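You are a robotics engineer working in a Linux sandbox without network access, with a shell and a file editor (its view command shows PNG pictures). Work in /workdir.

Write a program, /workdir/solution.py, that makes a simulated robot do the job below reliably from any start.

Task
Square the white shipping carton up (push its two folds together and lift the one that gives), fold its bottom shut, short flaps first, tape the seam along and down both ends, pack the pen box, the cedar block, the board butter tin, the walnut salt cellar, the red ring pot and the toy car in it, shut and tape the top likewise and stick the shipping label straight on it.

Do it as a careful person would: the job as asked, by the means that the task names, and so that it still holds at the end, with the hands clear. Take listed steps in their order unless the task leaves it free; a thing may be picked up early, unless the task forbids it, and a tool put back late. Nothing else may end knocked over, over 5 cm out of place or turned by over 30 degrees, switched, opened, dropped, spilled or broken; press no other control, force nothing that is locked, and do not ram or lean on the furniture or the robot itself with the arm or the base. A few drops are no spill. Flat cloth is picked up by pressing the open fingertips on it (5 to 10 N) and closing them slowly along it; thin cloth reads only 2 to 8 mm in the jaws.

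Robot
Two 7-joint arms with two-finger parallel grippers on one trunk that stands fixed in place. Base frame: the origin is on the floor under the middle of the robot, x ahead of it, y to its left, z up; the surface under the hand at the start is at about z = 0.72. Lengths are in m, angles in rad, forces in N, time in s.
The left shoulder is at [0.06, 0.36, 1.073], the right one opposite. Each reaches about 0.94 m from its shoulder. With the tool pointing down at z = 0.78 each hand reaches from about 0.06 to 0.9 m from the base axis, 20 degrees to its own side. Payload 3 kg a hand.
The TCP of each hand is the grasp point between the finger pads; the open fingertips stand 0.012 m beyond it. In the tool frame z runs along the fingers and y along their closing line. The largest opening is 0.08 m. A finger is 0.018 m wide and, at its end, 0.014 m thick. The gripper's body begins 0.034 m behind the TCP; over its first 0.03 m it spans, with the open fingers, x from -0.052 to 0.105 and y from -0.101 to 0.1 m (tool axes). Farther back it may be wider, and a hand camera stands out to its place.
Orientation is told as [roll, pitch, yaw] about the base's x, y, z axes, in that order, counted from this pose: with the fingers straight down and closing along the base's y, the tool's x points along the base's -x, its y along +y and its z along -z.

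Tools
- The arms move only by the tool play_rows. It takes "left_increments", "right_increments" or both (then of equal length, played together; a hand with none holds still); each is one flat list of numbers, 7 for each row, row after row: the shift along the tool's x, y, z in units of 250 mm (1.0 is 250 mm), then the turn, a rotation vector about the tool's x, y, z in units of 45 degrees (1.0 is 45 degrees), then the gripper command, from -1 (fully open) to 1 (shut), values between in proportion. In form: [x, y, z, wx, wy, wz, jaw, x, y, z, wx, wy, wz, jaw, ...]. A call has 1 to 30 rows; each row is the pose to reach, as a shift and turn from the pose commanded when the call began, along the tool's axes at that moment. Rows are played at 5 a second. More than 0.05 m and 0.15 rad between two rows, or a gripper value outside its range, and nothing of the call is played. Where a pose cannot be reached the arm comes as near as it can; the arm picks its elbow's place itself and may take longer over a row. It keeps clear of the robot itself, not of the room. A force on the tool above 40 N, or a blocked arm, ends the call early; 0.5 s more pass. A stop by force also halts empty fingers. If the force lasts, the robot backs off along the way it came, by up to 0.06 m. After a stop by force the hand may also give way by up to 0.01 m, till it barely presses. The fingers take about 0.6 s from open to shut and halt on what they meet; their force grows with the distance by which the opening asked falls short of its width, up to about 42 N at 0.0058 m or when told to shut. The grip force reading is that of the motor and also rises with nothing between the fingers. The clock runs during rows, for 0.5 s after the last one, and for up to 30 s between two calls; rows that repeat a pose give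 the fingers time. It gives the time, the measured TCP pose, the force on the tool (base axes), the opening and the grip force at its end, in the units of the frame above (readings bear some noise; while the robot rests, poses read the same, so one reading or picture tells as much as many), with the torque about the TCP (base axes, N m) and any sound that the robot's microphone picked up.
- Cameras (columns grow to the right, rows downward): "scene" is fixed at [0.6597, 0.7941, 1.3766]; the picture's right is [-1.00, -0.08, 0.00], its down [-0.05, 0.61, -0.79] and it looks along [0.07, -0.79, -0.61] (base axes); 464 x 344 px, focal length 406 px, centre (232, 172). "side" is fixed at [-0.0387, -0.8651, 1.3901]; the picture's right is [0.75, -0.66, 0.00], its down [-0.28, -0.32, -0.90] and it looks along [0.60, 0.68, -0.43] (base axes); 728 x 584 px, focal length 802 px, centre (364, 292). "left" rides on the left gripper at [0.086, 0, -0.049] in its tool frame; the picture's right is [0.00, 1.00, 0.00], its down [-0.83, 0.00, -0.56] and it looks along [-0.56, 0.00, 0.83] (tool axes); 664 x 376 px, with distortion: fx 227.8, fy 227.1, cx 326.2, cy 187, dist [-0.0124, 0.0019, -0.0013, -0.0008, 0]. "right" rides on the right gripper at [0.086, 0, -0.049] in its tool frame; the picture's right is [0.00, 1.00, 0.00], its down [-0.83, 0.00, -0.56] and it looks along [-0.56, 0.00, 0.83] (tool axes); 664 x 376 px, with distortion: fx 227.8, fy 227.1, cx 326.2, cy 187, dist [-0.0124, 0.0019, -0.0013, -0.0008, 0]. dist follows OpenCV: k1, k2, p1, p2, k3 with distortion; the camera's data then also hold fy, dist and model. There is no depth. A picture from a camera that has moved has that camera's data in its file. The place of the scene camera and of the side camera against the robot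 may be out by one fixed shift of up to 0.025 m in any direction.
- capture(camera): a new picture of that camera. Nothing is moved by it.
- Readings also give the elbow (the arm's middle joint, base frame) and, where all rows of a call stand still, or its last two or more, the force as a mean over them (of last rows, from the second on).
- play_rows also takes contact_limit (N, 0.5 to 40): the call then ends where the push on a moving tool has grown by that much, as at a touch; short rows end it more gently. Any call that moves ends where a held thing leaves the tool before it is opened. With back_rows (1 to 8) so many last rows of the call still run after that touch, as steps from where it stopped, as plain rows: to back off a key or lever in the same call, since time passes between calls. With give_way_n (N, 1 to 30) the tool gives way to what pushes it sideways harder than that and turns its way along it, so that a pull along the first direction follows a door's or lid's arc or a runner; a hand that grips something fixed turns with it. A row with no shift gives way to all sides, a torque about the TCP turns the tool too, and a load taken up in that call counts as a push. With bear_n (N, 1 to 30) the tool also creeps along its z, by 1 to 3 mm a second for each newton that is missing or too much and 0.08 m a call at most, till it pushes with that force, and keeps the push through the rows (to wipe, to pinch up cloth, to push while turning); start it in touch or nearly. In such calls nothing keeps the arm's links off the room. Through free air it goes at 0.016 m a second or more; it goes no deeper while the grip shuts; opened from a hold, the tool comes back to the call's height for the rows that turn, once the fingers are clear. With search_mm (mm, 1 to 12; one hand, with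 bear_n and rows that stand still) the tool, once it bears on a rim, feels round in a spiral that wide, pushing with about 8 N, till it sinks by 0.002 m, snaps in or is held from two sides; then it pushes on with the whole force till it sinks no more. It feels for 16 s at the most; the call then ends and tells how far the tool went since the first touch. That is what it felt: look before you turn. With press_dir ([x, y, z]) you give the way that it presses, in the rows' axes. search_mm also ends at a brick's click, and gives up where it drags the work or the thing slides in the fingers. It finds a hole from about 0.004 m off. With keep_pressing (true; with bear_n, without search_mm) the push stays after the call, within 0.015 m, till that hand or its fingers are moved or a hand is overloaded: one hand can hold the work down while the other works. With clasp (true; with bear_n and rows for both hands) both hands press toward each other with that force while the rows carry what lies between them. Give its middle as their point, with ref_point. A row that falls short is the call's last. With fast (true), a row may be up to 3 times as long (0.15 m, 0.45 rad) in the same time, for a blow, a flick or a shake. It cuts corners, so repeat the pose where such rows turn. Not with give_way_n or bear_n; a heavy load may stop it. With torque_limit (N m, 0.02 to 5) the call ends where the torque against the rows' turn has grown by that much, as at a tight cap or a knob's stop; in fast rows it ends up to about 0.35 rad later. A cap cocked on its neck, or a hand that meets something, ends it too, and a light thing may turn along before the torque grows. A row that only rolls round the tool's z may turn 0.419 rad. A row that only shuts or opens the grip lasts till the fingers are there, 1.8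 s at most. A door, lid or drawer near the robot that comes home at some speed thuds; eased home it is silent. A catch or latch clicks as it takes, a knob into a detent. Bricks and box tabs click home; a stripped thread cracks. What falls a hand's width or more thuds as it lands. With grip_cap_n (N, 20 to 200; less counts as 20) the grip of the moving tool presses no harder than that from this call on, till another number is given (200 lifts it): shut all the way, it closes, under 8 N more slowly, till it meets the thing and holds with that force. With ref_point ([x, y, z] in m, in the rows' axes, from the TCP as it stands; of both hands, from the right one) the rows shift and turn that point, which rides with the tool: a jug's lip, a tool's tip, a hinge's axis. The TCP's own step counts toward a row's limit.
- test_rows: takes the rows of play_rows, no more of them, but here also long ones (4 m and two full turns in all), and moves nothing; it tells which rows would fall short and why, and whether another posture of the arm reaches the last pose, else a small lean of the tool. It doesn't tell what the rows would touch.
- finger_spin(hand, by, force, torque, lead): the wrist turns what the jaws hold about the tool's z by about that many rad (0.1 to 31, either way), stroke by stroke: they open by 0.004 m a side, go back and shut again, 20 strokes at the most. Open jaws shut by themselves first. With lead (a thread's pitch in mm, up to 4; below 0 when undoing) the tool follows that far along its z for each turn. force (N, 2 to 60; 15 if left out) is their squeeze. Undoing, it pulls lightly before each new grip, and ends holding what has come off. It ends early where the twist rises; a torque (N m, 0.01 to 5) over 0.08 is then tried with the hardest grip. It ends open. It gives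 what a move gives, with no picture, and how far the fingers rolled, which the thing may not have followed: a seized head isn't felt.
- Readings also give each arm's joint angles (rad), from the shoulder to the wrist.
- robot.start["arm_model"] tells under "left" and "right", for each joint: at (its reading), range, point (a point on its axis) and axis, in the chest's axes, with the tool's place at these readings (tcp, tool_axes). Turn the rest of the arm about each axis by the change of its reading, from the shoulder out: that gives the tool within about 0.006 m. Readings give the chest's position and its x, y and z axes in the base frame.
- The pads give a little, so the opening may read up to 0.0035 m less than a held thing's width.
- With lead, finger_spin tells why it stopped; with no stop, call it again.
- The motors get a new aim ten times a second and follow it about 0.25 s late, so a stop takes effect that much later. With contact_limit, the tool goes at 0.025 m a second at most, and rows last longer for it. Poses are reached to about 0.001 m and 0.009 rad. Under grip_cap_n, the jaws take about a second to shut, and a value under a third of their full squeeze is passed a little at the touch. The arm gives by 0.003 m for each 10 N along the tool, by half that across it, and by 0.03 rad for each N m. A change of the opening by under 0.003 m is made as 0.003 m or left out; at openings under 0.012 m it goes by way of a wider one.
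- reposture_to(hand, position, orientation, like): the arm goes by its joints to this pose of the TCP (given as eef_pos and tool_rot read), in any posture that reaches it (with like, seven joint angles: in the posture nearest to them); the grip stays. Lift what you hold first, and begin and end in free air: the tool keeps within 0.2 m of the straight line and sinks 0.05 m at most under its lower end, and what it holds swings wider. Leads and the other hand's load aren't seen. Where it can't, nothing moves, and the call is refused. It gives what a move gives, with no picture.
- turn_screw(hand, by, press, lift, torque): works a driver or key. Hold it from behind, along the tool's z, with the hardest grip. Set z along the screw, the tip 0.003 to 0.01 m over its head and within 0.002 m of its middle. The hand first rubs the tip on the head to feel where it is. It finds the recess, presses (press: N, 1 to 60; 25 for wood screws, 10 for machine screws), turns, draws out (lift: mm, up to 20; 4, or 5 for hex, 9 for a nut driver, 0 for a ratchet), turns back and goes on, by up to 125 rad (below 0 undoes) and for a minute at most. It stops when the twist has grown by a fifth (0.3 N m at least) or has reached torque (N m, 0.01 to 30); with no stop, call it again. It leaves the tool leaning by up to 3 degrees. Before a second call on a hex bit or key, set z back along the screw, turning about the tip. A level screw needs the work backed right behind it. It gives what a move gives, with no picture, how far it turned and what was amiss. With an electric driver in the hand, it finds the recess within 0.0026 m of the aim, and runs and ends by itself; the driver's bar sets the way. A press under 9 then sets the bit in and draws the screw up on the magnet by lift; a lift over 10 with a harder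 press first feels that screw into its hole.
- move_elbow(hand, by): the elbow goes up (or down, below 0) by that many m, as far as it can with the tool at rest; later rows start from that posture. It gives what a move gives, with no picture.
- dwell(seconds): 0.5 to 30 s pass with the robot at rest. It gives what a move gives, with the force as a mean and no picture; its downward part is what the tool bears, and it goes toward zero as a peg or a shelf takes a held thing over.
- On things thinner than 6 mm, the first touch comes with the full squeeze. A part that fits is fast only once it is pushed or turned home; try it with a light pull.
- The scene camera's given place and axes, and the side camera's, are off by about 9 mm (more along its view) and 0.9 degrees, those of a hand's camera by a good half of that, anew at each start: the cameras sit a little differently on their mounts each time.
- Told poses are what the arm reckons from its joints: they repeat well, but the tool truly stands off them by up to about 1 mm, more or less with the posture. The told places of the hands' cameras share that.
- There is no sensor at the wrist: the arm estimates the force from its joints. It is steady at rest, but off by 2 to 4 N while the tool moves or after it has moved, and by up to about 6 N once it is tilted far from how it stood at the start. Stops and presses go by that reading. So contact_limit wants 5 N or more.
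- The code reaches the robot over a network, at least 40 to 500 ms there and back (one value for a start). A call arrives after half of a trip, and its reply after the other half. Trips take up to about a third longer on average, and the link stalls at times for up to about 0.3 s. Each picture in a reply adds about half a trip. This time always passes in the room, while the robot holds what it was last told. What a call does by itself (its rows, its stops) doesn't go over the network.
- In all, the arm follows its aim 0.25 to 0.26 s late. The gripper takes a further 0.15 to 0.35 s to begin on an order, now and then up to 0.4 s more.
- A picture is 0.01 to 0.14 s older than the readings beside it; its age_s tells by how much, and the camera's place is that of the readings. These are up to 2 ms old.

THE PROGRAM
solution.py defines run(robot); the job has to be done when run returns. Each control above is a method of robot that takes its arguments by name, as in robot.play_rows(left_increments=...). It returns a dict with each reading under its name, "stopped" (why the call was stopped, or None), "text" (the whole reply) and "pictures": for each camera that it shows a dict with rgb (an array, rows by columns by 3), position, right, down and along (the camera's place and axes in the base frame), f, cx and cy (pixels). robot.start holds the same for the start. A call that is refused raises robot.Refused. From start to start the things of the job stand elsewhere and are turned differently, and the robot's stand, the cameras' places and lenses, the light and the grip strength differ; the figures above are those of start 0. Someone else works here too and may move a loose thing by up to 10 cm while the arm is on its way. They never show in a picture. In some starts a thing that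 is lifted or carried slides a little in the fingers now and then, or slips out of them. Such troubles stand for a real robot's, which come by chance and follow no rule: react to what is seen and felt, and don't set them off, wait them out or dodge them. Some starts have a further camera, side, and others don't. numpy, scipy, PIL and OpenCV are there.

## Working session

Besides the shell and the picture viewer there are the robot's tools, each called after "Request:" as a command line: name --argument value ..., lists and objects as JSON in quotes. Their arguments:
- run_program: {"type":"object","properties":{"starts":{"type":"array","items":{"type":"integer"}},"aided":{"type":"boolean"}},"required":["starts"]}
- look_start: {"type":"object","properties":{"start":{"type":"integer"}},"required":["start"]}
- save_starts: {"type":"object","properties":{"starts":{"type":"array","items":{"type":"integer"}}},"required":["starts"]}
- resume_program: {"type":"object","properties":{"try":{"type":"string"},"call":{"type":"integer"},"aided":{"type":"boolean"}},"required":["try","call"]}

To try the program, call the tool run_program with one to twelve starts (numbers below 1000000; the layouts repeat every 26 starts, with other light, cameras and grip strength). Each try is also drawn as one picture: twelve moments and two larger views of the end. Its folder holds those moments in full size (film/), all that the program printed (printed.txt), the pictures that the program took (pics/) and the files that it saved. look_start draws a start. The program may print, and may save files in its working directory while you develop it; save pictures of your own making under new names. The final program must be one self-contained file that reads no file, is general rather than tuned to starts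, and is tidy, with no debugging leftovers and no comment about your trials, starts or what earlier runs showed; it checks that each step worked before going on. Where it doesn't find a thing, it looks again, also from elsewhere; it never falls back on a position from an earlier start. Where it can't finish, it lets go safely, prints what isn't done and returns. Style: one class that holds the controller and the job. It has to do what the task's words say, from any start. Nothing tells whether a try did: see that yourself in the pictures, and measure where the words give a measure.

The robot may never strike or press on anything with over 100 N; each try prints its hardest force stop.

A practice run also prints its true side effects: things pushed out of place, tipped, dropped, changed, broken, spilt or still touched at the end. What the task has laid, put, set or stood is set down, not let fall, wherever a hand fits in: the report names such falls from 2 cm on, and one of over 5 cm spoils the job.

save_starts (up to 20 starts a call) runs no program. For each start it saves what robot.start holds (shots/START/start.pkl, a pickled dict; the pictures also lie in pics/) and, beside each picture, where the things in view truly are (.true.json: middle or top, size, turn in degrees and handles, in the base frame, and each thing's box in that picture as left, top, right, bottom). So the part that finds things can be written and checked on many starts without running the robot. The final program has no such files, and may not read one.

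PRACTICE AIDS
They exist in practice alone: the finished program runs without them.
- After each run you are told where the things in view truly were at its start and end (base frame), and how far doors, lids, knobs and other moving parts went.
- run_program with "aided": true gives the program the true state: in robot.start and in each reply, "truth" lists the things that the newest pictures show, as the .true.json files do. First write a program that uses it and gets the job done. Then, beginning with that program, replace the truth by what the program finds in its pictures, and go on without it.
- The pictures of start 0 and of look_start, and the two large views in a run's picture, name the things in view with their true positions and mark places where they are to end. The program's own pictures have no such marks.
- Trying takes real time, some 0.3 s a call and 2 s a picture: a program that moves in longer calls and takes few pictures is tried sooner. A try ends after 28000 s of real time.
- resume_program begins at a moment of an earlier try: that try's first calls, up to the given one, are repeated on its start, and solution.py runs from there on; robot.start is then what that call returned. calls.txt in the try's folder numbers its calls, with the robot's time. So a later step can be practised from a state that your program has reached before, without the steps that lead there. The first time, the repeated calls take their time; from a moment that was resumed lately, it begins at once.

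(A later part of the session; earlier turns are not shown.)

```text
truly, at the end (base frame, m): white shipping carton middle [0.677, -0.086, 0.772], turned -175.0 degrees; pen box middle [0.598, -0.015, 0.739], turned -61.0 degrees; white shipping carton inside top [0.669, 0.0, 0.728], turned -175.0 degrees; cedar block middle [0.764, 0.042, 0.738], turned -84.0 degrees; board butter tin middle [0.71, 0.034, 0.74], turned -71.0 degrees; walnut salt cellar middle [0.741, -0.021, 0.746], turned 72.0 degrees; red ring pot middle [0.679, -0.03, 0.741], turned -132.0 degrees; toy car middle [0.64, 0.02, 0.743], turned -81.0 degrees; shipping label middle [0.658, 0.042, 0.825], turned -84.0 degrees; white shipping carton back top flap middle [0.664, 0.044, 0.823], turned to 90.2 degrees (shut 90.0, open 0.0); white shipping carton back wall middle [0.66, 0.087, 0.772], turned to 90.2 degrees (shut 90.0, open 0.0); white shipping carton right top flap middle [0.59, -0.007, 0.819], turned to 89.9 degrees (shut 90.0, open 0.0); white shipping carton right wall middle [0.547, -0.011, 0.772], turned to 89.8 degrees (shut 90.0, open 0.0); white shipping carton left top flap middle [0.747, 0.007, 0.819], turned to 89.9 degrees (shut 90.0, open 0.0); white shipping carton front top flap middle [0.673, -0.043, 0.823], turned to 90.1 degrees (shut 90.0, open 0.0); red tape gun middle [0.785, -0.458, 0.749], turned 6.0 degrees
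truly, parts that move: white shipping carton back bottom flap turns from 90 (shut) to 0 (open) degrees: 0 at the start, -0.3 to 90.3 on the way, 90 at the end; white shipping carton right bottom flap turns from 90 (shut) to 0 (open) degrees: -0 at the start, -0 to 123.8 on the way, 89.7 at the end; white shipping carton back wall turns from 90 (shut) to 0 (open) degrees: 178 at the start, 45.1 to 178 on the way, 90.2 at the end; white shipping carton right wall turns from 90 (shut) to 0 (open) degrees: 2 at the start, 2 to 134.9 on the way, 89.8 at the end; white shipping carton back top flap turns from 90 (shut) to 0 (open) degrees: 0 at the start, -0.1 to 90.3 on the way, 90.2 at the end; white shipping carton front bottom flap turns from 90 (shut) to 0 (open) degrees: 0 at the start, -1.4 to 90.3 on the way, 90 at the end; white shipping carton left wall turns from 90 (shut) to 0 (open) degrees: 2 at the start, 2 to 91.3 on the way, 89.8 at the end; white shipping carton left bottom flap turns from 90 (shut) to 0 (open) degrees: 0 at the start, -0.2 to 124.2 on the way, 89.7 at the end
While trying to pack the walnut salt cellar: stopped in row 13 (left hand): the held thing left the tool; the commanded pose is now the measured one
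-- 14 pack the walnut salt cellar: 2 tries, call 450
While trying to pack the red ring pot: something is in the way of the red ring pot
-- 15 pack the red ring pot: 2 tries, call 510
The job is done.
== end call=712 t=1336 real=2016

start 110: the program ran to its end; ended at 1163 s after 572 calls; force stops 0; side effects: none; picture: runs/080_start110/film.png
truly, at the start (base frame, m): white shipping carton middle [0.723, -0.068, 0.722], turned -90.0 degrees; pen box middle [0.86, 0.21, 0.747], turned -94.0 degrees; white shipping carton inside top [0.679, -0.068, 0.808], turned -90.0 degrees; cedar block middle [0.69, 0.182, 0.746], turned -98.0 degrees; board butter tin middle [0.783, 0.266, 0.748], turned -95.0 degrees; walnut salt cellar middle [0.774, 0.172, 0.753], turned -95.0 degrees; red ring pot middle [0.699, 0.276, 0.752], turned -95.0 degrees; toy car middle [0.619, 0.233, 0.752], turned -91.0 degrees; shipping label middle [0.927, -0.316, 0.795], turned -89.0 degrees; white shipping carton back bottom flap middle [0.629, -0.238, 0.732], turned to 0.0 degrees (shut 90.0, open 0.0); white shipping carton right bottom flap middle [0.633, -0.273, 0.725], turned to -0.0 degrees (shut 90.0, open 0.0); white shipping carton back wall middle [0.723, -0.238, 0.732], turned to 178.0 degrees (shut 90.0, open 0.0); white shipping carton front bottom flap middle [0.63, -0.068, 0.722], turned to 0.0 degrees (shut 90.0, open 0.0); white shipping carton left bottom flap middle [0.634, -0.033, 0.729], turned to 0.0 degrees (shut 90.0, open 0.0); order board middle [0.739, 0.222, 0.727], turned -95.0 degrees; white shipping carton left wall middle [0.724, -0.033, 0.729], turned to 2.0 degrees (shut 90.0, open 0.0)
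truly, at the end (base frame, m): white shipping carton middle [0.675, -0.086, 0.772], turned -175.0 degrees; pen box middle [0.587, -0.014, 0.739], turned -70.0 degrees; white shipping carton inside top [0.667, 0.001, 0.728], turned -175.0 degrees; cedar block middle [0.763, 0.042, 0.738], turned -84.0 degrees; board butter tin middle [0.717, 0.027, 0.74], turned -100.0 degrees; walnut salt cellar middle [0.758, -0.023, 0.746], turned -94.0 degrees; red ring pot middle [0.682, -0.028, 0.741], turned -90.0 degrees; toy car middle [0.641, 0.023, 0.743], turned -83.0 degrees; shipping label middle [0.657, 0.041, 0.825], turned -84.0 degrees; white shipping carton back top flap middle [0.663, 0.044, 0.823], turned to 90.2 degrees (shut 90.0, open 0.0); white shipping carton back wall middle [0.659, 0.087, 0.772], turned to 90.2 degrees (shut 90.0, open 0.0); white shipping carton right top flap middle [0.589, -0.007, 0.819], turned to 89.9 degrees (shut 90.0, open 0.0); order board middle [0.739, 0.222, 0.727], turned -95.0 degrees; white shipping carton right wall middle [0.546, -0.011, 0.772], turned to 89.8 degrees (shut 90.0, open 0.0); white shipping carton left top flap middle [0.746, 0.008, 0.819], turned to 89.9 degrees (shut 90.0, open 0.0); white shipping carton front top flap middle [0.671, -0.043, 0.823], turned to 90.1 degrees (shut 90.0, open 0.0)
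truly, parts that move: white shipping carton back bottom flap turns from 90 (shut) to 0 (open) degrees: 0 at the start, -0.6 to 90.3 on the way, 90 at the end; white shipping carton right bottom flap turns from 90 (shut) to 0 (open) degrees: -0 at the start, -0 to 123.9 on the way, 89.7 at the end; white shipping carton back wall turns from 90 (shut) to 0 (open) degrees: 178 at the start, 45.1 to 178 on the way, 90.2 at the end; white shipping carton front bottom flap turns from 90 (shut) to 0 (open) degrees: 0 at the start, -0.9 to 90.3 on the way, 90 at the end; white shipping carton left bottom flap turns from 90 (shut) to 0 (open) degrees: 0 at the start, -0.2 to 124.2 on the way, 89.7 at the end; white shipping carton left wall turns from 90 (shut) to 0 (open) degrees: 2 at the start, 2 to 90.9 on the way, 89.8 at the end; white shipping carton back top flap turns from 90 (shut) to 0 (open) degrees: 0 at the start, 0 to 90.3 on the way, 90.2 at the end; white shipping carton right wall turns from 90 (shut) to 0 (open) degrees: 2 at the start, 2 to 134.9 on the way, 89.8 at the end
The job is done.
== end call=572 t=1163 real=1832

start 111: the program ran to its end; ended at 1108 s after 573 calls; force stops 0; side effects: none; picture: runs/080_start111/film.png
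truly, at the start (base frame, m): white shipping carton middle [0.69, -0.063, 0.722], turned -90.0 degrees; pen box middle [0.887, 0.225, 0.747], turned -89.0 degrees; white shipping carton inside top [0.645, -0.062, 0.808], turned -90.0 degrees; cedar block middle [0.72, 0.181, 0.746], turned -93.0 degrees; board butter tin middle [0.805, 0.273, 0.748], turned -90.0 degrees; walnut salt cellar middle [0.805, 0.179, 0.753], turned -90.0 degrees; red ring pot middle [0.72, 0.275, 0.752], turned -90.0 degrees; toy car middle [0.645, 0.225, 0.752], turned -86.0 degrees; shipping label middle [0.949, -0.26, 0.795], turned -87.0 degrees; white shipping carton back bottom flap middle [0.595, -0.232, 0.732], turned to 0.0 degrees (shut 90.0, open 0.0); white shipping carton right bottom flap middle [0.599, -0.267, 0.725], turned to -0.0 degrees (shut 90.0, open 0.0); white shipping carton back wall middle [0.689, -0.232, 0.732], turned to 178.0 degrees (shut 90.0, open 0.0); white shipping carton right wall middle [0.689, -0.268, 0.725], turned to 2.0 degrees (shut 90.0, open 0.0); white shipping carton front bottom flap middle [0.596, -0.062, 0.722], turned to 0.0 degrees (shut 90.0, open 0.0); white shipping carton back top flap middle [0.783, -0.233, 0.732], turned to 0.0 degrees (shut 90.0, open 0.0); white shipping carton left bottom flap middle [0.6, -0.027, 0.729], turned to 0.0 degrees (shut 90.0, open 0.0)
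truly, at the end (base frame, m): white shipping carton middle [0.677, -0.086, 0.772], turned -175.0 degrees; pen box middle [0.572, -0.013, 0.739], turned -83.0 degrees; white shipping carton inside top [0.669, 0.001, 0.728], turned -175.0 degrees; cedar block middle [0.765, 0.041, 0.738], turned -85.0 degrees; board butter tin middle [0.718, 0.032, 0.74], turned -84.0 degrees; walnut salt cellar middle [0.756, -0.023, 0.746], turned -77.0 degrees; red ring pot middle [0.681, -0.029, 0.741], turned -85.0 degrees; toy car middle [0.641, 0.021, 0.743], turned -85.0 degrees; shipping label middle [0.658, 0.041, 0.825], turned -85.0 degrees; white shipping carton back top flap middle [0.665, 0.044, 0.823], turned to 90.1 degrees (shut 90.0, open 0.0); white shipping carton back wall middle [0.661, 0.087, 0.772], turned to 90.2 degrees (shut 90.0, open 0.0); white shipping carton right top flap middle [0.591, -0.006, 0.819], turned to 89.9 degrees (shut 90.0, open 0.0); red tape gun middle [0.749, -0.453, 0.749], turned -1.0 degrees; white shipping carton right wall middle [0.548, -0.01, 0.772], turned to 89.8 degrees (shut 90.0, open 0.0); order board middle [0.765, 0.225, 0.727], turned -90.0 degrees; white shipping carton front top flap middle [0.673, -0.043, 0.823], turned to 90.1 degrees (shut 90.0, open 0.0)
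truly, parts that move: white shipping carton back bottom flap turns from 90 (shut) to 0 (open) degrees: 0 at the start, -0.2 to 90.3 on the way, 90 at the end; white shipping carton right bottom flap turns from 90 (shut) to 0 (open) degrees: -0 at the start, -0 to 123.8 on the way, 89.7 at the end; white shipping carton back wall turns from 90 (shut) to 0 (open) degrees: 178 at the start, 45.1 to 178 on the way, 90.2 at the end; white shipping carton right wall turns from 90 (shut) to 0 (open) degrees: 2 at the start, 2 to 134.9 on the way, 89.8 at the end; white shipping carton front bottom flap turns from 90 (shut) to 0 (open) degrees: 0 at the start, -1.6 to 90.3 on the way, 90 at the end; white shipping carton back top flap turns from 90 (shut) to 0 (open) degrees: 0 at the start, 0 to 90.3 on the way, 90.1 at the end; white shipping carton left bottom flap turns from 90 (shut) to 0 (open) degrees: 0 at the start, -0.2 to 124.2 on the way, 89.7 at the end; white shipping carton left wall turns from 90 (shut) to 0 (open) degrees: 2 at the start, 2 to 91.3 on the way, 89.8 at the end
The job is done.
== end call=573 t=1108 real=1727

start 112: the program ran to its end; ended at 464 s after 241 calls; force stops 0; side effects: none; picture: runs/080_start112/film.png
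truly, at the start (base frame, m): white shipping carton middle [0.733, -0.043, 0.722], turned -88.0 degrees; pen box middle [0.924, 0.21, 0.747], turned -97.0 degrees; white shipping carton inside top [0.688, -0.045, 0.808], turned -88.0 degrees; cedar block middle [0.752, 0.191, 0.746], turned -101.0 degrees; board butter tin middle [0.849, 0.27, 0.748], turned -98.0 degrees; walnut salt cellar middle [0.836, 0.177, 0.753], turned -98.0 degrees; red ring pot middle [0.766, 0.284, 0.752], turned -98.0 degrees; toy car middle [0.684, 0.246, 0.752], turned -94.0 degrees; shipping label middle [0.94, -0.288, 0.795], turned -87.0 degrees; white shipping carton back bottom flap middle [0.644, -0.216, 0.732], turned to 0.0 degrees (shut 90.0, open 0.0); white shipping carton back wall middle [0.738, -0.213, 0.732], turned to 178.0 degrees (shut 90.0, open 0.0); white shipping carton right bottom flap middle [0.649, -0.251, 0.725], turned to -0.0 degrees (shut 90.0, open 0.0); white shipping carton right wall middle [0.739, -0.249, 0.725], turned to 2.0 degrees (shut 90.0, open 0.0); white shipping carton front bottom flap middle [0.639, -0.046, 0.722], turned to 0.0 degrees (shut 90.0, open 0.0); white shipping carton left bottom flap middle [0.642, -0.011, 0.729], turned to 0.0 degrees (shut 90.0, open 0.0); white shipping carton left wall middle [0.731, -0.008, 0.729], turned to 2.0 degrees (shut 90.0, open 0.0)
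truly, at the end (base frame, m): white shipping carton middle [0.671, -0.17, 0.856], turned -8.0 degrees; pen box middle [0.924, 0.21, 0.747], turned -97.0 degrees; white shipping carton inside top [0.683, -0.085, 0.901], turned -8.0 degrees; cedar block middle [0.752, 0.191, 0.746], turned -101.0 degrees; board butter tin middle [0.849, 0.27, 0.748], turned -98.0 degrees; walnut salt cellar middle [0.836, 0.177, 0.753], turned -98.0 degrees; red ring pot middle [0.766, 0.284, 0.752], turned -98.0 degrees; toy car middle [0.684, 0.246, 0.752], turned -94.0 degrees; shipping label middle [0.94, -0.288, 0.795], turned -87.0 degrees; white shipping carton front bottom flap middle [0.677, -0.128, 0.907], turned to 90.2 degrees (shut 90.0, open 0.0); white shipping carton left bottom flap middle [0.606, -0.074, 0.903], turned to 90.0 degrees (shut 90.0, open 0.0); white shipping carton back wall middle [0.696, 0.001, 0.856], turned to 90.2 degrees (shut 90.0, open 0.0); white shipping carton left wall middle [0.563, -0.068, 0.856], turned to 89.8 degrees (shut 90.0, open 0.0); white shipping carton back bottom flap middle [0.69, -0.041, 0.907], turned to 90.2 degrees (shut 90.0, open 0.0); white shipping carton front top flap middle [0.671, -0.17, 0.763], turned to 1.2 degrees (shut 90.0, open 0.0); white shipping carton right bottom flap middle [0.761, -0.095, 0.903], turned to 90.0 degrees (shut 90.0, open 0.0)
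truly, parts that move: white shipping carton back bottom flap turns from 90 (shut) to 0 (open) degrees: 0 at the start, -1 to 90.3 on the way, 90.2 at the end; white shipping carton back wall turns from 90 (shut) to 0 (open) degrees: 178 at the start, 45.1 to 178 on the way, 90.2 at the end; white shipping carton right bottom flap turns from 90 (shut) to 0 (open) degrees: -0 at the start, -0 to 124.4 on the way, 90 at the end; white shipping carton right wall turns from 90 (shut) to 0 (open) degrees: 2 at the start, 2 to 134.9 on the way, 89.8 at the end; white shipping carton front bottom flap turns from 90 (shut) to 0 (open) degrees: 0 at the start, -1.6 to 90.3 on the way, 90.2 at the end; white shipping carton left bottom flap turns from 90 (shut) to 0 (open) degrees: 0 at the start, -0.3 to 124.3 on the way, 90 at the end; white shipping carton left wall turns from 90 (shut) to 0 (open) degrees: 2 at the start, 2 to 91.8 on the way, 89.8 at the end; white shipping carton right top flap turns from 90 (shut) to 0 (open) degrees: -0 at the start, -0 to -0 on the way, 0 at the end
While trying to tape the bottom: the right hand fell short by 0.009 m and 2 degrees
While trying to tape the bottom: the right hand fell short by 0.008 m and 2 degrees
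While trying to tape the bottom: the right hand fell short by 0.009 m and 2 degrees
While trying to tape the bottom: the right hand fell short by 0.009 m and 2 degrees
While trying to tape the bottom: the right hand fell short by 0.009 m and 2 degrees
-- 8 tape the bottom: 5 tries, call 236
Not done: tape the bottom; put the tape gun back after the bottom; turn the box over; pack the pen box; pack the cedar block; pack the board butter tin; pack the walnut salt cellar; pack the red ring 
== end call=241 t=464 real=719

start 113: the program ran to its end; ended at 1190 s after 607 calls; force stops 0; side effects: none; picture: runs/080_start113/film.png
truly, at the start (base frame, m): white shipping carton middle [0.74, -0.035, 0.722], turned -90.0 degrees; pen box middle [0.887, 0.225, 0.747], turned -89.0 degrees; white shipping carton inside top [0.695, -0.035, 0.808], turned -90.0 degrees; cedar block middle [0.72, 0.181, 0.746], turned -93.0 degrees; board butter tin middle [0.805, 0.273, 0.748], turned -90.0 degrees; walnut salt cellar middle [0.805, 0.179, 0.753], turned -90.0 degrees; red ring pot middle [0.72, 0.275, 0.752], turned -90.0 degrees; toy car middle [0.645, 0.225, 0.752], turned -86.0 degrees; shipping label middle [0.924, -0.32, 0.795], turned -90.0 degrees; white shipping carton back bottom flap middle [0.646, -0.205, 0.732], turned to 0.0 degrees (shut 90.0, open 0.0); white shipping carton right bottom flap middle [0.65, -0.24, 0.725], turned to -0.0 degrees (shut 90.0, open 0.0); white shipping carton front bottom flap middle [0.646, -0.035, 0.722], turned to 0.0 degrees (shut 90.0, open 0.0); white shipping carton left bottom flap middle [0.65, 0.0, 0.729], turned to 0.0 degrees (shut 90.0, open 0.0); white shipping carton back wall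 middle [0.74, -0.205, 0.732], turned to 178.0 degrees (shut 90.0, open 0.0); white shipping carton right wall middle [0.74, -0.24, 0.725], turned to 2.0 degrees (shut 90.0, open 0.0); white shipping carton left wall middle [0.74, 0.0, 0.729], turned to 2.0 degrees (shut 90.0, open 0.0)
truly, at the end (base frame, m): white shipping carton middle [0.677, -0.086, 0.772], turned -175.0 degrees; pen box middle [0.592, -0.014, 0.739], turned -67.0 degrees; white shipping carton inside top [0.669, 0.0, 0.728], turned -175.0 degrees; cedar block middle [0.765, 0.04, 0.738], turned -85.0 degrees; board butter tin middle [0.705, 0.027, 0.74], turned -100.0 degrees; walnut salt cellar middle [0.758, -0.024, 0.746], turned -84.0 degrees; red ring pot middle [0.683, -0.029, 0.741], turned -130.0 degrees; toy car middle [0.641, 0.022, 0.743], turned -85.0 degrees; shipping label middle [0.653, 0.041, 0.825], turned -85.0 degrees; white shipping carton back top flap middle [0.665, 0.044, 0.823], turned to 90.2 degrees (shut 90.0, open 0.0); white shipping carton back wall middle [0.661, 0.087, 0.772], turned to 90.2 degrees (shut 90.0, open 0.0); white shipping carton right top flap middle [0.591, -0.006, 0.819], turned to 89.9 degrees (shut 90.0, open 0.0); white shipping carton right wall middle [0.548, -0.01, 0.772], turned to 89.8 degrees (shut 90.0, open 0.0); order board middle [0.765, 0.225, 0.727], turned -90.0 degrees; red tape gun middle [0.78, -0.447, 0.749], turned 0.0 degrees; white shipping carton front top flap middle [0.673, -0.043, 0.823], turned to 90.2 degrees (shut 90.0, open 0.0)
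truly, parts that move: white shipping carton back bottom flap turns from 90 (shut) to 0 (open) degrees: 0 at the start, -0.6 to 90.3 on the way, 90 at the end; white shipping carton right bottom flap turns from 90 (shut) to 0 (open) degrees: -0 at the start, -0 to 123.9 on the way, 89.7 at the end; white shipping carton front bottom flap turns from 90 (shut) to 0 (open) degrees: 0 at the start, -0.8 to 90.3 on the way, 90 at the end; white shipping carton left bottom flap turns from 90 (shut) to 0 (open) degrees: 0 at the start, -0.2 to 124.4 on the way, 89.7 at the end; white shipping carton back wall turns from 90 (shut) to 0 (open) degrees: 178 at the start, 45 to 178 on the way, 90.2 at the end; white shipping carton right wall turns from 90 (shut) to 0 (open) degrees: 2 at the start, 2 to 135 on the way, 89.8 at the end; white shipping carton left wall turns from 90 (shut) to 0 (open) degrees: 2 at the start, 2 to 92 on the way, 89.8 at the end; white shipping carton left top flap turns from 90 (shut) to 0 (open) degrees: 0 at the start, -1.6 to 123.2 on the way, 89.9 at the end
While trying to pack the red ring pot: stopped in row 2 (left hand): the held thing left the tool; the commanded pose is now the measured one
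-- 15 pack the red ring pot: 2 tries, call 403
The job is done.
== end call=607 t=1190 real=1899

start 114: the program ran to its end; ended at 1137 s after 574 calls; force stops 0; side effects: none; picture: runs/080_start114/film.png
truly, at the start (base frame, m): white shipping carton middle [0.74, -0.035, 0.722], turned -90.0 degrees; pen box middle [0.887, 0.225, 0.747], turned -89.0 degrees; white shipping carton inside top [0.695, -0.035, 0.808], turned -90.0 degrees; cedar block middle [0.72, 0.181, 0.746], turned -93.0 degrees; board butter tin middle [0.805, 0.273, 0.748], turned -90.0 degrees; walnut salt cellar middle [0.805, 0.179, 0.753], turned -90.0 degrees; red ring pot middle [0.72, 0.275, 0.752], turned -90.0 degrees; toy car middle [0.645, 0.225, 0.752], turned -86.0 degrees; shipping label middle [0.924, -0.32, 0.795], turned -90.0 degrees; white shipping carton back bottom flap middle [0.646, -0.205, 0.732], turned to 0.0 degrees (shut 90.0, open 0.0); white shipping carton right bottom flap middle [0.65, -0.24, 0.725], turned to -0.0 degrees (shut 90.0, open 0.0); order board middle [0.765, 0.225, 0.727], turned -90.0 degrees; white shipping carton front bottom flap middle [0.646, -0.035, 0.722], turned to 0.0 degrees (shut 90.0, open 0.0); white shipping carton back wall middle [0.74, -0.205, 0.732], turned to 178.0 degrees (shut 90.0, open 0.0); white shipping carton left bottom flap middle [0.65, 0.0, 0.729], turned to 0.0 degrees (shut 90.0, open 0.0); white shipping carton right wall middle [0.74, -0.24, 0.725], turned to 2.0 degrees (shut 90.0, open 0.0)
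truly, at the end (base frame, m): white shipping carton middle [0.678, -0.087, 0.772], turned -175.0 degrees; pen box middle [0.586, -0.013, 0.739], turned -73.0 degrees; white shipping carton inside top [0.67, 0.0, 0.728], turned -175.0 degrees; cedar block middle [0.765, 0.043, 0.738], turned -85.0 degrees; board butter tin middle [0.718, 0.034, 0.74], turned -81.0 degrees; walnut salt cellar middle [0.757, -0.026, 0.746], turned -91.0 degrees; red ring pot middle [0.682, -0.031, 0.741], turned -85.0 degrees; toy car middle [0.64, 0.023, 0.743], turned -85.0 degrees; shipping label middle [0.661, 0.042, 0.825], turned -85.0 degrees; white shipping carton back top flap middle [0.666, 0.043, 0.823], turned to 90.1 degrees (shut 90.0, open 0.0); white shipping carton back wall middle [0.662, 0.086, 0.772], turned to 90.2 degrees (shut 90.0, open 0.0); white shipping carton right top flap middle [0.592, -0.007, 0.819], turned to 89.9 degrees (shut 90.0, open 0.0); white shipping carton right wall middle [0.549, -0.011, 0.772], turned to 89.8 degrees (shut 90.0, open 0.0); order board middle [0.765, 0.225, 0.727], turned -90.0 degrees; red tape gun middle [0.779, -0.447, 0.749], turned 0.0 degrees; white shipping carton front top flap middle [0.674, -0.044, 0.823], turned to 90.1 degrees (shut 90.0, open 0.0)
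truly, parts that move: white shipping carton back bottom flap turns from 90 (shut) to 0 (open) degrees: 0 at the start, -0.6 to 90.3 on the way, 90 at the end; white shipping carton right bottom flap turns from 90 (shut) to 0 (open) degrees: -0 at the start, -0 to 123.4 on the way, 89.7 at the end; white shipping carton front bottom flap turns from 90 (shut) to 0 (open) degrees: 0 at the start, -2.5 to 90.2 on the way, 90 at the end; white shipping carton back wall turns from 90 (shut) to 0 (open) degrees: 178 at the start, 45.4 to 178 on the way, 90.2 at the end; white shipping carton left bottom flap turns from 90 (shut) to 0 (open) degrees: 0 at the start, -0.2 to 121.8 on the way, 89.7 at the end; white shipping carton right wall turns from 90 (shut) to 0 (open) degrees: 2 at the start, 2 to 134.6 on the way, 89.8 at the end; white shipping carton left wall turns from 90 (shut) to 0 (open) degrees: 2 at the start, 2 to 90.2 on the way, 89.8 at the end; white shipping carton left top flap turns from 90 (shut) to 0 (open) degrees: 0 at the start, -0.8 to 120.3 on the way, 89.9 at the end
The job is done.
== end call=574 t=1137 real=1779

start 115: the program ran to its end; ended at 1181 s after 634 calls; force stops 0; side effects: none; picture: runs/080_start115/film.png
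truly, at the start (base frame, m): white shipping carton middle [0.74, -0.035, 0.722], turned -90.0 degrees; pen box middle [0.887, 0.225, 0.747], turned -89.0 degrees; white shipping carton inside top [0.695, -0.035, 0.808], turned -90.0 degrees; cedar block middle [0.72, 0.181, 0.746], turned -93.0 degrees; board butter tin middle [0.805, 0.273, 0.748], turned -90.0 degrees; walnut salt cellar middle [0.805, 0.179, 0.753], turned -90.0 degrees; red ring pot middle [0.72, 0.275, 0.752], turned -90.0 degrees; toy car middle [0.645, 0.225, 0.752], turned -86.0 degrees; shipping label middle [0.924, -0.32, 0.795], turned -90.0 degrees; white shipping carton back bottom flap middle [0.646, -0.205, 0.732], turned to 0.0 degrees (shut 90.0, open 0.0); white shipping carton right bottom flap middle [0.65, -0.24, 0.725], turned to -0.0 degrees (shut 90.0, open 0.0); white shipping carton back wall middle [0.74, -0.205, 0.732], turned to 178.0 degrees (shut 90.0, open 0.0); white shipping carton right wall middle [0.74, -0.24, 0.725], turned to 2.0 degrees (shut 90.0, open 0.0); white shipping carton front bottom flap middle [0.646, -0.035, 0.722], turned to 0.0 degrees (shut 90.0, open 0.0); white shipping carton back top flap middle [0.834, -0.205, 0.732], turned to 0.0 degrees (shut 90.0, open 0.0); white shipping carton left bottom flap middle [0.65, 0.0, 0.729], turned to 0.0 degrees (shut 90.0, open 0.0)
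truly, at the end (base frame, m): white shipping carton middle [0.677, -0.086, 0.772], turned -174.0 degrees; pen box middle [0.573, -0.014, 0.739], turned -81.0 degrees; white shipping carton inside top [0.668, 0.001, 0.728], turned -174.0 degrees; cedar block middle [0.763, 0.043, 0.738], turned -84.0 degrees; board butter tin middle [0.716, 0.032, 0.74], turned -80.0 degrees; walnut salt cellar middle [0.756, -0.022, 0.746], turned -166.0 degrees; red ring pot middle [0.68, -0.027, 0.741], turned -84.0 degrees; toy car middle [0.639, 0.021, 0.743], turned -85.0 degrees; shipping label middle [0.657, 0.041, 0.825], turned -85.0 degrees; white shipping carton back top flap middle [0.664, 0.044, 0.823], turned to 90.2 degrees (shut 90.0, open 0.0); white shipping carton back wall middle [0.659, 0.087, 0.772], turned to 90.2 degrees (shut 90.0, open 0.0); white shipping carton right top flap middle [0.59, -0.007, 0.819], turned to 89.9 degrees (shut 90.0, open 0.0); white shipping carton right wall middle [0.547, -0.012, 0.772], turned to 89.8 degrees (shut 90.0, open 0.0); order board middle [0.765, 0.225, 0.727], turned -90.0 degrees; red tape gun middle [0.779, -0.446, 0.749], turned 2.0 degrees; white shipping carton left top flap middle [0.746, 0.009, 0.819], turned to 89.9 degrees (shut 90.0, open 0.0)
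truly, parts that move: white shipping carton back bottom flap turns from 90 (shut) to 0 (open) degrees: 0 at the start, -0.6 to 90.3 on the way, 90 at the end; white shipping carton right bottom flap turns from 90 (shut) to 0 (open) degrees: -0 at the start, -0 to 124.1 on the way, 89.7 at the end; white shipping carton back wall turns from 90 (shut) to 0 (open) degrees: 178 at the start, 45 to 178 on the way, 90.2 at the end; white shipping carton right wall turns from 90 (shut) to 0 (open) degrees: 2 at the start, 2 to 135 on the way, 89.8 at the end; white shipping carton front bottom flap turns from 90 (shut) to 0 (open) degrees: 0 at the start, -2.3 to 90.3 on the way, 90 at the end; white shipping carton back top flap turns from 90 (shut) to 0 (open) degrees: 0 at the start, -0.1 to 90.3 on the way, 90.2 at the end; white shipping carton left bottom flap turns from 90 (shut) to 0 (open) degrees: 0 at the start, -0.2 to 124 on the way, 89.7 at the end; white shipping carton left wall turns from 90 (shut) to 0 (open) degrees: 2 at the start, 2 to 91.5 on the way, 89.8 at the end
While trying to pack the cedar block: the fingers do not get round the cedar block
While trying to pack the cedar block: stopped in row 11 (left hand): the held thing left the tool; the commanded pose is now the measured one
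-- 12 pack the cedar block: 3 tries, call 343
The job is done.
== end call=634 t=1181 real=1797
```

```bash
cd /workdir && awk '/^== 8/,0' runs/080_start112/log.txt | grep -v "look:\|fit \|rise:\|reset:\|find_carton\|sight:" | cut -c1-210 | head -20
```

```text
== 8 tape the bottom call=122 t=243 real=355
[123 247s] tape:1158 | r [0.519,-0.4,1.059] e[-0.6,0.1,-0.7] F[-2,1,1] g0.0801 
[124 249s] straddle:999 | l [0.595,-0.069,0.994] e[-0.2,0.0,-0.5] F[1,-1,-1] g0.0777 
[125 254s] straddle:1000 | l [0.596,-0.07,0.922] e[0.2,-0.8,5.5] F[1,0,11] g0.0409 
   spot tape gun 0.94 [ 0.8003 -0.5175  0.72  ] 19.2 tip0 None
[129 259s] home_in:762 | r [0.79,-0.521,0.93] e[-0.4,-0.2,-0.5] F[-3,-1,-2] g0.0801 
   spot tape gun 0.94 [ 0.7995 -0.5183  0.72  ] 19.2 tip0 None
[132 262s] home_in:762 | r [0.799,-0.518,0.819] e[-0.3,0.5,0.4] F[-1,0,1] g0.0801 
   spot tape gun 0.52 [ 0.8002 -0.5176  0.72  ] 19.2 tip0 ([0.825, -0.491, 0.749], 19.0, 0)
[135 267s] take_gun:1033 | r [0.799,-0.519,0.749] e[-0.3,-0.6,-0.2] F[-2,-2,1] g0.0598 
[136 270s] take_gun:1034 | r [0.799,-0.518,0.749] e[-0.1,-0.2,-0.3] F[-1,-1,0] g0.0268 
[137 271s] take_gun:1035 | r [0.807,-0.516,0.75] e[0.2,0.2,0.5] F[-4,-2,0] g0.0268 
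[138 273s] grip_handle:1023 | r [0.807,-0.515,0.75] e[-0.2,0.2,0.5] F[-3,-2,0] g0.0220 
[139 274s] grip_handle:1023 | r [0.807,-0.516,0.75] e[-0.3,0.1,0.5] F[-4,-1,1] g0.0220 
[140 276s] take_gun:1039 | r [0.806,-0.516,0.769] e[-0.8,-0.5,-0.3] F[0,0,-5] g0.0220 
[141 278s] tape:1161 | r [0.806,-0.516,0.999] e[-1.0,-0.6,-0.2] F[-1,0,-5] g0.0220 
[143 287s] tape_far_end:1105 | r [0.866,-0.119,1.028] e[-0.5,0.2,-0.6] F[-2,-1,-4] g0.0220 G37 roller[0.147,-0.046] give[0.1,0.1,-0.8] 
[144 288s] press_roller:1096 | r [0.852,-0.118,1.029] e[1.6,-0.9,0.5] F[2,-1,-4] g0.0220 G37 roller[0.131,-0.046] give[5.6,-0.8,-0.7] rip
[145 289s] press_roller:1096 | r [0.849,-0.117,1.029] e[1.8,-1.1,1.0] F[4,-2,-3] g0.0220 G37 roller[0.128,-0.046] give[7.2,-1.0,-0.5] 
[146 290s] press_roller:1096 | r [0.846,-0.117,1.03] e[2.3,-1.5,1.4] F[4,-1,-2] g0.0222 G37 roller[0.125,-0.046] give[8.2,-1.1,-0.2] 
```

```bash
cd /workdir && awk '/^== 8/,/roller does not/' runs/080_start104/log.txt | grep -v "look:\|fit \|rise:\|reset:\|find_carton\|sight:" | cut -c1-180 | sed 's/ e\[[^]]*\]//g' | head -34
```

```text
== 8 tape the bottom call=122 t=237 real=341
[123 240s] tape:1158 | r [0.519,-0.4,1.06] F[0,3,0] g0.0799 
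[124 242s] straddle:999 | l [0.594,-0.066,0.994] F[-1,-1,0] g0.0779 
[125 247s] straddle:1000 | l [0.594,-0.066,0.923] F[-1,-1,12] g0.0411 
   spot tape gun 0.95 [ 0.7103 -0.4875  0.72  ] 3.2 tip0 None
[129 251s] home_in:762 | r [0.7,-0.488,0.93] F[-1,2,0] g0.0799 
   spot tape gun 0.94 [ 0.7103 -0.4868  0.72  ] 3.2 tip0 None
[132 255s] home_in:762 | r [0.71,-0.487,0.819] F[-1,3,-1] g0.0799 
   spot tape gun 0.69 [ 0.7118 -0.4868  0.72  ] 2.5 tip0 ([0.742, -0.469, 0.749], 3.0, 0)
[135 259s] take_gun:1033 | r [0.71,-0.487,0.749] F[-1,3,-1] g0.0602 
[136 262s] take_gun:1034 | r [0.709,-0.487,0.749] F[-1,3,-1] g0.0272 
[137 263s] take_gun:1035 | r [0.718,-0.486,0.749] F[-2,2,-1] g0.0272 
[138 264s] grip_handle:1023 | r [0.718,-0.486,0.749] F[-3,2,-1] g0.0221 
[139 265s] grip_handle:1023 | r [0.718,-0.486,0.749] F[-2,2,-1] g0.0221 
[140 267s] take_gun:1039 | r [0.718,-0.486,0.77] F[-1,1,-3] g0.0218 
[141 270s] tape:1161 | r [0.718,-0.486,0.998] F[1,1,-6] g0.0218 
[143 278s] tape_far_end:1105 | r [0.864,-0.118,1.028] F[-3,4,-6] g0.0218 G37 roller[0.147,-0.046] give[-0.3,0.1,-0.7] 
[144 279s] press_roller:1096 | r [0.85,-0.116,1.029] F[2,4,-7] g0.0218 G37 roller[0.131,-0.046] give[5.1,-0.5,-0.8] 
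[145 280s] press_roller:1096 | r [0.847,-0.116,1.029] F[3,3,-7] g0.0218 G37 roller[0.128,-0.046] give[7.1,-0.6,-0.6] 
[146 281s] press_roller:1096 | r [0.846,-0.116,1.029] F[4,4,-6] g0.0218 G37 roller[0.125,-0.046] give[9.3,-1.2,-0.7] 
[147 284s] tape_far_end:1107 | r [0.842,-0.115,1.069] F[5,4,-7] g0.0221 G37 roller[0.121,-0.006] give[9.1,-1.8,-1.1] 
[148 289s] tape_far_end:1108 | r [0.785,-0.102,1.104] F[-2,5,-7] g0.0218 G37 roller[0.111,0.023] give[-0.4,0.2,0.1] 
[149 290s] press_roller:1096 | r [0.784,-0.102,1.097] F[-1,4,-6] g0.0218 G37 roller[0.11,0.0165] give[-0.8,-0.0,-0.4] 
[150 290s] press_roller:1096 | r [0.784,-0.102,1.096] F[-1,4,-3] g0.0218 G37 roller[0.11,0.0135] give[0.1,0.4,0.8] 
[151 291s] press_roller:1096 | r [0.784,-0.102,1.095] F[-1,4,3] g0.0218 G37 roller[0.11,0.0105] give[0.2,0.5,3.7] 
[152 294s] tape_seam:1114 | r [0.726,-0.091,1.095] F[-1,3,2] g0.0218 G37 roller[0.05,0.0098] give[1.8,1.3,3.8] 
[153 296s] step_aside:1008 | l [0.595,-0.066,0.947] F[-4,-2,1] g0.0391 
[154 298s] step_aside:1009 | l [0.614,0.032,0.978] F[-2,-1,-1] g0.0602 
[155 301s] tape_seam:1117 | l [0.686,-0.014,0.936] F[-2,0,-1] g0.0602 
[156 303s] tape_seam:1118 | l [0.686,-0.014,0.924] F[-5,0,14] g0.0598 
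[157 308s] tape_seam:1119 | r [0.537,-0.055,1.093] F[0,4,4] g0.0218 G37 roller[-0.112,0.0098] give[3.2,0.5,4.0] 
[159 320s] tape_close_end:1123 | r [0.375,-0.022,0.972] F[-2,5,-8] g0.0218 G37 roller[-0.145,-0.009] give[-0.9,-0.1,-0.1] 
[160 322s] tape_close_end:1125 | l [0.719,-0.031,0.932] F[-4,1,3] g0.0602 
[161 324s] tape_close_end:1126 | l [0.719,-0.031,0.923] F[-2,0,13] g0.0602 
```

```bash
cd /workdir && grep -B3 -A12 "STOP" runs/080_start112/log.txt | grep -v "look:\|fit \|rise:\|reset:\|find_carton\|sight:" | cut -c1-200 | head -30; echo; grep "STOP" runs/080_start112/log.txt | cut -c1-60; grep "^   true" runs/080_start112/log.txt | tail -7 | cut -c1-80
```

```text
[37 64s] break_creases:822 | l [0.559,-0.124,0.734] e[1.4,-0.6,4.9] F[1,-1,9] g0.0000 | r [0.694,-0.361,0.759] e[0.5,0.8,0.2] F[-2,0,1] g0.0400 
[38 70s] break_creases:823 | r [0.69,-0.09,0.86] e[-0.1,0.9,0.4] F[0,-2,2] g0.0400 
[39 73s] break_creases:824 | r [0.69,-0.076,0.85] e[0.0,0.0,0.0] F[-3,-1,1] g0.0400 
   STOP 39 stopped in row 9 (right hand): the force on the tool changed by as much as was asked; the commanded pose now lies on the row's line, as far along as t 
[40 76s] break_creases:825 | r [0.692,-0.292,0.863] e[-0.2,0.3,-0.5] F[-2,2,3] g0.0400 
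[41 78s] break_creases:827 | l [0.491,-0.124,0.76] e[0.8,0.7,0.0] F[2,-2,-3] g0.0000 | r [0.692,-0.292,0.913] e[-0.2,0.4,-0.5] F[-3,-1,0] g0.0400 
[42 82s] break_creases:828 | l [0.46,0.14,0.999] e[0.4,0.1,-0.8] F[0,-4,-2] g0.0000 | r [0.52,-0.4,1.059] e[-0.3,0.2,-0.7] F[-1,1,0] g0.0400 
== 2 stand it on end call=49 t=93 real=141
[50 96s] park:318 | l [0.519,0.28,1.06] e[-0.7,0.5,-0.1] F[1,-2,1] g0.0796 | r [0.52,-0.4,1.059] e[0.2,-0.1,-0.9] F[-1,0,0] g0.0801 
[53 103s] stand_up:852 | l [0.685,0.076,0.85] e[-0.4,-0.8,0.5] F[-1,3,0] g0.0502 | r [0.694,-0.25,0.851] e[0.0,-0.4,1.0] F[-2,-1,0] g0.0495 
[54 105s] close_clasp:839 | l [0.687,0.054,0.851] e[1.1,8.6,0.6] F[-4,20,6] g0.0502 | r [0.695,-0.226,0.852] e[2.2,-8.7,1.7] F[-1,-13,3] g0.0502 
--
   true [ 0.6835 -0.0845] -8 [90.2, 90.0, 90.2, 90.0] 
[192 391s] is_taped:1174 | l [0.52,0.28,1.059] e[0.0,0.0,0.0] F[2,-2,0] g0.0796 | r [0.82,-0.148,0.979] e[0.0,0.0,0.0] F[-2,-1,-1] g0.0801 
   STOP 192 the right hand fell short by 0.009 m and 2 degrees {'left': [0.089, -0.229, 0.079, 2.356, 0.021, 1.011, 0.154], 'right': [0.199, 1.114, 0.052, 0.552, 0.175, 1.527, -1.81]}
While trying to tape the bottom: the right hand fell short by 0.009 m and 2 degrees
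[193 393s] let_go:348 | l [0.52,0.28,1.075] e[0.0,0.0,0.0] F[1,0,-1] g0.0796 | r [0.82,-0.15,0.986] e[0.0,0.0,0.0] F[-2,0,1] g0.0801 
   STOP 193 the left hand fell short by 0.014 m and 0 degrees {'left': [0.089, -0.246, 0.079, 2.332, 0.021, 1.052, 0.152], 'right': [0.192, 1.134, 0.073, 0.494, 0.155, 1.562, -1.801]}
   STOP 196 the right hand fell short by 0.053 m and 0 degrees {'right': [0.192, 1.141, 0.077, 0.454, 0.152, 1.593, -1.794]}
   true [ 0.6835 -0.0845] -8 [90.2, 90.0, 90.2, 90.0] 
[203 408s] is_taped:1174 | l [0.52,0.28,1.06] e[0.0,0.0,0.0] F[0,-1,0] g0.0796 | r [0.82,-0.149,0.978] e[0.0,0.0,0.0] F[0,-2,2] g0.0801 
   STOP 203 the right hand fell short by 0.008 m and 2 degrees {'left': [0.091, -0.225, 0.079, 2.351, 0.019, 1.021, 0.164], 'right': [0.201, 1.164, 0.045, 0.459, 0.178, 1.571, -1.806]}
While trying to tape the bottom: the right hand fell short by 0.008 m and 2 degrees
[204 409s] let_go:348 | l [0.52,0.28,1.08] e[0.0,0.0,0.0] F[-1,0,-2] g0.0796 | r [0.819,-0.151,0.989] e[0.0,0.0,0.0] F[-1,2,1] g0.0801 
   STOP 204 the left hand fell short by 0.010 m and 0 degrees {'left': [0.091, -0.246, 0.077, 2.318, 0.019, 1.075, 0.162], 'right': [0.183, 1.115, 0.087, 0.524, 0.141, 1.553, -1.803]}
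   STOP 207 the right hand fell short by 0.053 m and 0 degrees {'right': [0.178, 1.131, 0.115, 0.473, 0.117, 1.587, -1.792]}
   true [ 0.6835 -0.0845] -8 [90.2, 90.0, 90.2, 90.0] 
[214 424s] is_taped:1174 | l [0.52,0.28,1.06] e[0.0,0.0,0.0] F[1,-2,1] g0.0796 | r [0.82,-0.148,0.979] e[0.0,0.0,0.0] F[-2,-1,0] g0.0801 
   STOP 214 the right hand fell short by 0.009 m and 2 degrees {'left': [0.094, -0.232, 0.073, 2.36, 0.026, 1.005, 0.145], 'right': [0.187, 1.124, 0.089, 0.532, 0.141, 1.538, -1.806]}
While trying to tape the bottom: the right hand fell short by 0.009 m and 2 degrees

   STOP 39 stopped in row 9 (right hand): the force on the t
   STOP 192 the right hand fell short by 0.009 m and 2 degre
   STOP 193 the left hand fell short by 0.014 m and 0 degree
   STOP 196 the right hand fell short by 0.053 m and 0 degre
   STOP 203 the right hand fell short by 0.008 m and 2 degre
   STOP 204 the left hand fell short by 0.010 m and 0 degree
   STOP 207 the right hand fell short by 0.053 m and 0 degre
   STOP 214 the right hand fell short by 0.009 m and 2 degre
   STOP 215 the left hand fell short by 0.011 m and 0 degree
   STOP 218 the right hand fell short by 0.051 m and 0 degre
   STOP 225 the right hand fell short by 0.009 m and 2 degre
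   STOP 226 the left hand fell short by 0.015 m and 0 degree
   STOP 229 the right hand fell short by 0.054 m and 0 degre
   STOP 236 the right hand fell short by 0.009 m and 2 degre
   STOP 237 the left hand fell short by 0.015 m and 0 degree
   STOP 240 the right hand fell short by 0.054 m and 0 degre
   true [ 0.6725 -0.0805] -12 [44.1, 84.6, -1.0, 88.7] 
   true [ 0.675  -0.0835] -11 [38.9, 87.2, 44.7, 86.8] 
   true [ 0.6835 -0.0845] -8 [90.2, 90.0, 90.2, 90.0] 
   true [ 0.6835 -0.0845] -8 [90.2, 90.0, 90.2, 90.0] 
   true [ 0.6835 -0.0845] -8 [90.2, 90.0, 90.2, 90.0] 
   true [ 0.6835 -0.0845] -8 [90.2, 90.0, 90.2, 90.0] 
   true [ 0.6835 -0.0845] -8 [90.2, 90.0, 90.2, 90.0] 
```

```bash
cd /workdir && awk '/^\[161 /,/^== 9/' runs/080_start104/log.txt | grep "roller\[\|While\|tape \(left\|right\)\|^   true" | cut -c1-180 | sed 's/ e\[[^]]*\]//g; s/ g0.02.. G3.//' | awk 'NR<=16 || /While|tape (left|right)|true/'
```

```text
[162 325s] press_roller:1096 | r [0.384,-0.024,0.972] F[-4,4,-8] roller[-0.136,-0.009] give[-1.0,-0.1,-0.9] 
[163 326s] press_roller:1096 | r [0.386,-0.024,0.972] F[-3,4,-9] roller[-0.134,-0.009] give[-0.6,-0.2,-0.5] 
[164 326s] press_roller:1096 | r [0.388,-0.025,0.972] F[-3,4,-7] roller[-0.132,-0.009] give[-0.6,-0.5,-0.8] 
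[165 327s] press_roller:1096 | r [0.39,-0.026,0.972] F[-2,6,-7] roller[-0.13,-0.009] give[-0.5,-0.7,-0.8] 
[166 328s] press_roller:1096 | r [0.392,-0.026,0.972] F[-2,6,-7] roller[-0.128,-0.009] give[-0.4,-0.8,-0.5] 
[167 329s] press_roller:1096 | r [0.394,-0.026,0.972] F[-3,3,-5] roller[-0.126,-0.009] give[-0.3,-0.6,-0.3] 
[168 330s] press_roller:1096 | r [0.396,-0.026,0.972] F[-4,4,-6] roller[-0.124,-0.009] give[0.1,-0.1,-0.2] 
While trying to tape the bottom: the roller does not meet the box
[169 332s] return_gun:1144 | r [0.351,-0.018,0.972] F[-2,4,-6] roller[-0.17,-0.009] give[-0.2,0.2,-0.3] 
[174 347s] return_gun:1149 | r [0.718,-0.486,0.97] F[-1,1,-3] roller[0.2964,0.062] give[0.1,-0.4,-0.2] 
[175 348s] put_down:334 | r [0.718,-0.486,0.969] F[-3,2,-3] roller[0.2964,0.062] give[0.2,-0.4,-0.4] 
[176 350s] put_down:337 | r [0.719,-0.486,0.77] F[-1,5,-1] roller[0.2964,-0.138] give[0.6,-0.3,1.0] 
[177 351s] put_down:338 | r [0.719,-0.487,0.77] F[-1,4,-2] roller[0.2968,-0.136] give[0.0,0.0,0.0] 
[178 353s] put_down:339 | r [0.719,-0.486,0.77] F[-1,2,0] g0.0459 G0 roller[0.2968,-0.136] give[0.2,0.7,-1.7] 
   true [ 0.702 -0.095] -12 [52.7, 87.8, 52.8, 87.8] 
   true [ 0.671 -0.078] -11 [52.4, 87.5, 52.4, 87.5] 
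   true [ 0.675  -0.0785] -10 [90.2, 90.0, 90.2, 90.0] 
   tape left 1.0 1.0 1.0 1.0 1.0 1.0 1.0 1.0 1.0 1.0 1.0 1.0
   tape right 1.0 1.0 1.0 1.0 1.0 1.0 1.0 1.0 1.0 1.0 1.0 1.0
   tape right 1.0 1.0 1.0
   tape left 1.0 1.0 1.0
   tape right 0.0 0.2 0.0
```

```bash
cd /workdir && awk '/^== 8/,/^== 9/' runs/080_start104/log.txt | grep -E "rip|snap" | awk '{print $1,$3,$(NF-1),$NF}' | tr '\n' ';'; echo; for d in runs/07[48]_start* runs/080_start*; do awk -v d=$d '/tape_far_end:/ && !seen {on=1} on && /rip/ {r=1} /tape_seam:/ && on {printf "%s", (r?"r":"-"); on=0; r=0} /return_gun/ {seen=0} /tape_seam:/ {seen=1} END {printf " "}' $d/log.txt; done; echo; awk '/^== 14/,/^== 16/' runs/080_start109/log.txt | grep "STOP\|spot walnut\|push_aside\|^   true\|set_down:133[34]" | cut -c1-150 | sed 's/box \[.*cellar/cellar/' | awk 'NR>2'
```

```text
[138 grip_handle:1023 F[-3,2,-1] g0.0221;[139 grip_handle:1023 F[-2,2,-1] g0.0221;[222 grip_handle:1023 F[-3,3,-1] g0.0221;[223 grip_handle:1023 F[0,2,-1] g0.0221;[228 press_roller:1096 give[6.1,-1.4,-0.7] rip;[231 tape_far_end:1107 rip, rip;[234 press_roller:1096 give[0.0,-0.3,1.1] rip;[236 tape_seam:1114 rip, rip;[241 tape_seam:1119 rip, rip;[249 press_roller:1096 give[-2.1,-0.1,-1.7] rip;[251 tape_close_end:1128 rip, rip;[254 tape_close_end:1132 give[-4.1,-0.3,-1.4] snap;
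rr rr rr rr rr rr rr rr rr rr rr rr rr rr rr rr rr rr r rr rr rr rr rr -rr rr rr rr rr rr rr rr r rr rr rr 
   STOP 375 stopped in row 13 (left hand): the held thing left the tool; the commanded pose is now the measured one 
   true [ 0.6665 -0.0775] -10 [0.4, -1.1, 0.5, 0.0] box [-0.071,-0.008,0.019] y-76.0 t0; block [0.094,0.031,0.018] y-102.0 t0; tin [0.047,0.029,0.02] 
   spot walnut salt cellar 0.16 [0.6845 0.295  0.735 ] 177.8 tip90 ([0.609, 0.056, 0.747], -151.0, 89)
   spot walnut salt cellar 0.74 [0.6095 0.0573 0.72  ] -151.0 tip90 ([0.609, 0.056, 0.747], -151.0, 89)
   spot walnut salt cellar 0.2 [0.7603 0.2762 0.735 ] -90.0 tip180 ([0.609, 0.056, 0.747], -151.0, 89)
   spot walnut salt cellar 0.63 [0.6095 0.0573 0.72  ] -141.0 tip90 ([0.609, 0.056, 0.747], -151.0, 89)
   spot walnut salt cellar 0.72 [0.6065 0.0565 0.72  ] -151.0 tip90 ([0.609, 0.056, 0.747], -151.0, 89)
[434 808s] set_down:1333 | l [0.683,-0.108,0.772] e[-0.0,-0.0,0.2] F[0,0,0] g0.0371 
[435 809s] set_down:1334 | l [0.684,-0.108,0.758] e[0.1,0.2,0.4] F[1,0,1] g0.0371 
[439 816s] push_aside:1349 | l [0.678,-0.108,0.808] e[0.0,-0.2,0.0] F[0,1,1] g0.0000 
[440 818s] push_aside:1350 | l [0.635,-0.1,0.809] e[0.2,-0.8,0.8] F[0,1,1] g0.0000 
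[441 819s] push_aside:1351 | l [0.635,-0.099,0.789] e[0.0,-0.2,-0.1] F[-1,2,2] g0.0000 
[442 822s] push_aside:1352 | l [0.681,-0.109,0.786] e[2.2,-0.6,7.0] F[-3,3,13] g0.0000 
[443 826s] push_aside:1354 | l [0.679,-0.107,0.779] e[0.0,0.4,-0.4] F[0,1,1] g0.0768 
[444 827s] push_aside:1355 | l [0.665,-0.105,0.783] e[-0.2,0.1,-0.3] F[1,1,1] g0.0386 
   true [ 0.6745 -0.0785] -10 [-0.1, -1.1, 0.5, 0.0] box [-0.071,-0.008,0.019] y-76.0 t0; block [0.094,0.032,0.018] y-102.0 t0; tin [0.047,0.03,0.02] 
[466 867s] set_down:1333 | l [0.68,-0.108,0.777] e[0.0,0.0,0.0] F[0,0,1] g0.0406 
   STOP 466 stopped in row 4 (left hand): the force on the tool changed by as much as was asked; the commanded pose now lies on the row's line, as far
   true [ 0.6745 -0.0785] -10 [-0.1, -1.1, 0.5, 0.0] box [-0.071,-0.008,0.019] y-76.0 t0; block [0.094,0.032,0.018] y-102.0 t0; tin [0.047,0.03,0.02] 
[501 930s] set_down:1333 | l [0.679,-0.107,0.777] e[0.0,0.0,0.0] F[-2,1,2] g0.0406 
   STOP 501 stopped in row 4 (left hand): the force on the tool changed by as much as was asked; the commanded pose now lies on the row's line, as far
   true [ 0.6745 -0.0785] -10 [-0.1, -1.1, 0.5, 0.0] box [-0.071,-0.008,0.019] y-76.0 t0; block [0.095,0.033,0.018] y-103.0 t0; tin [0.047,0.029,0.02]
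```

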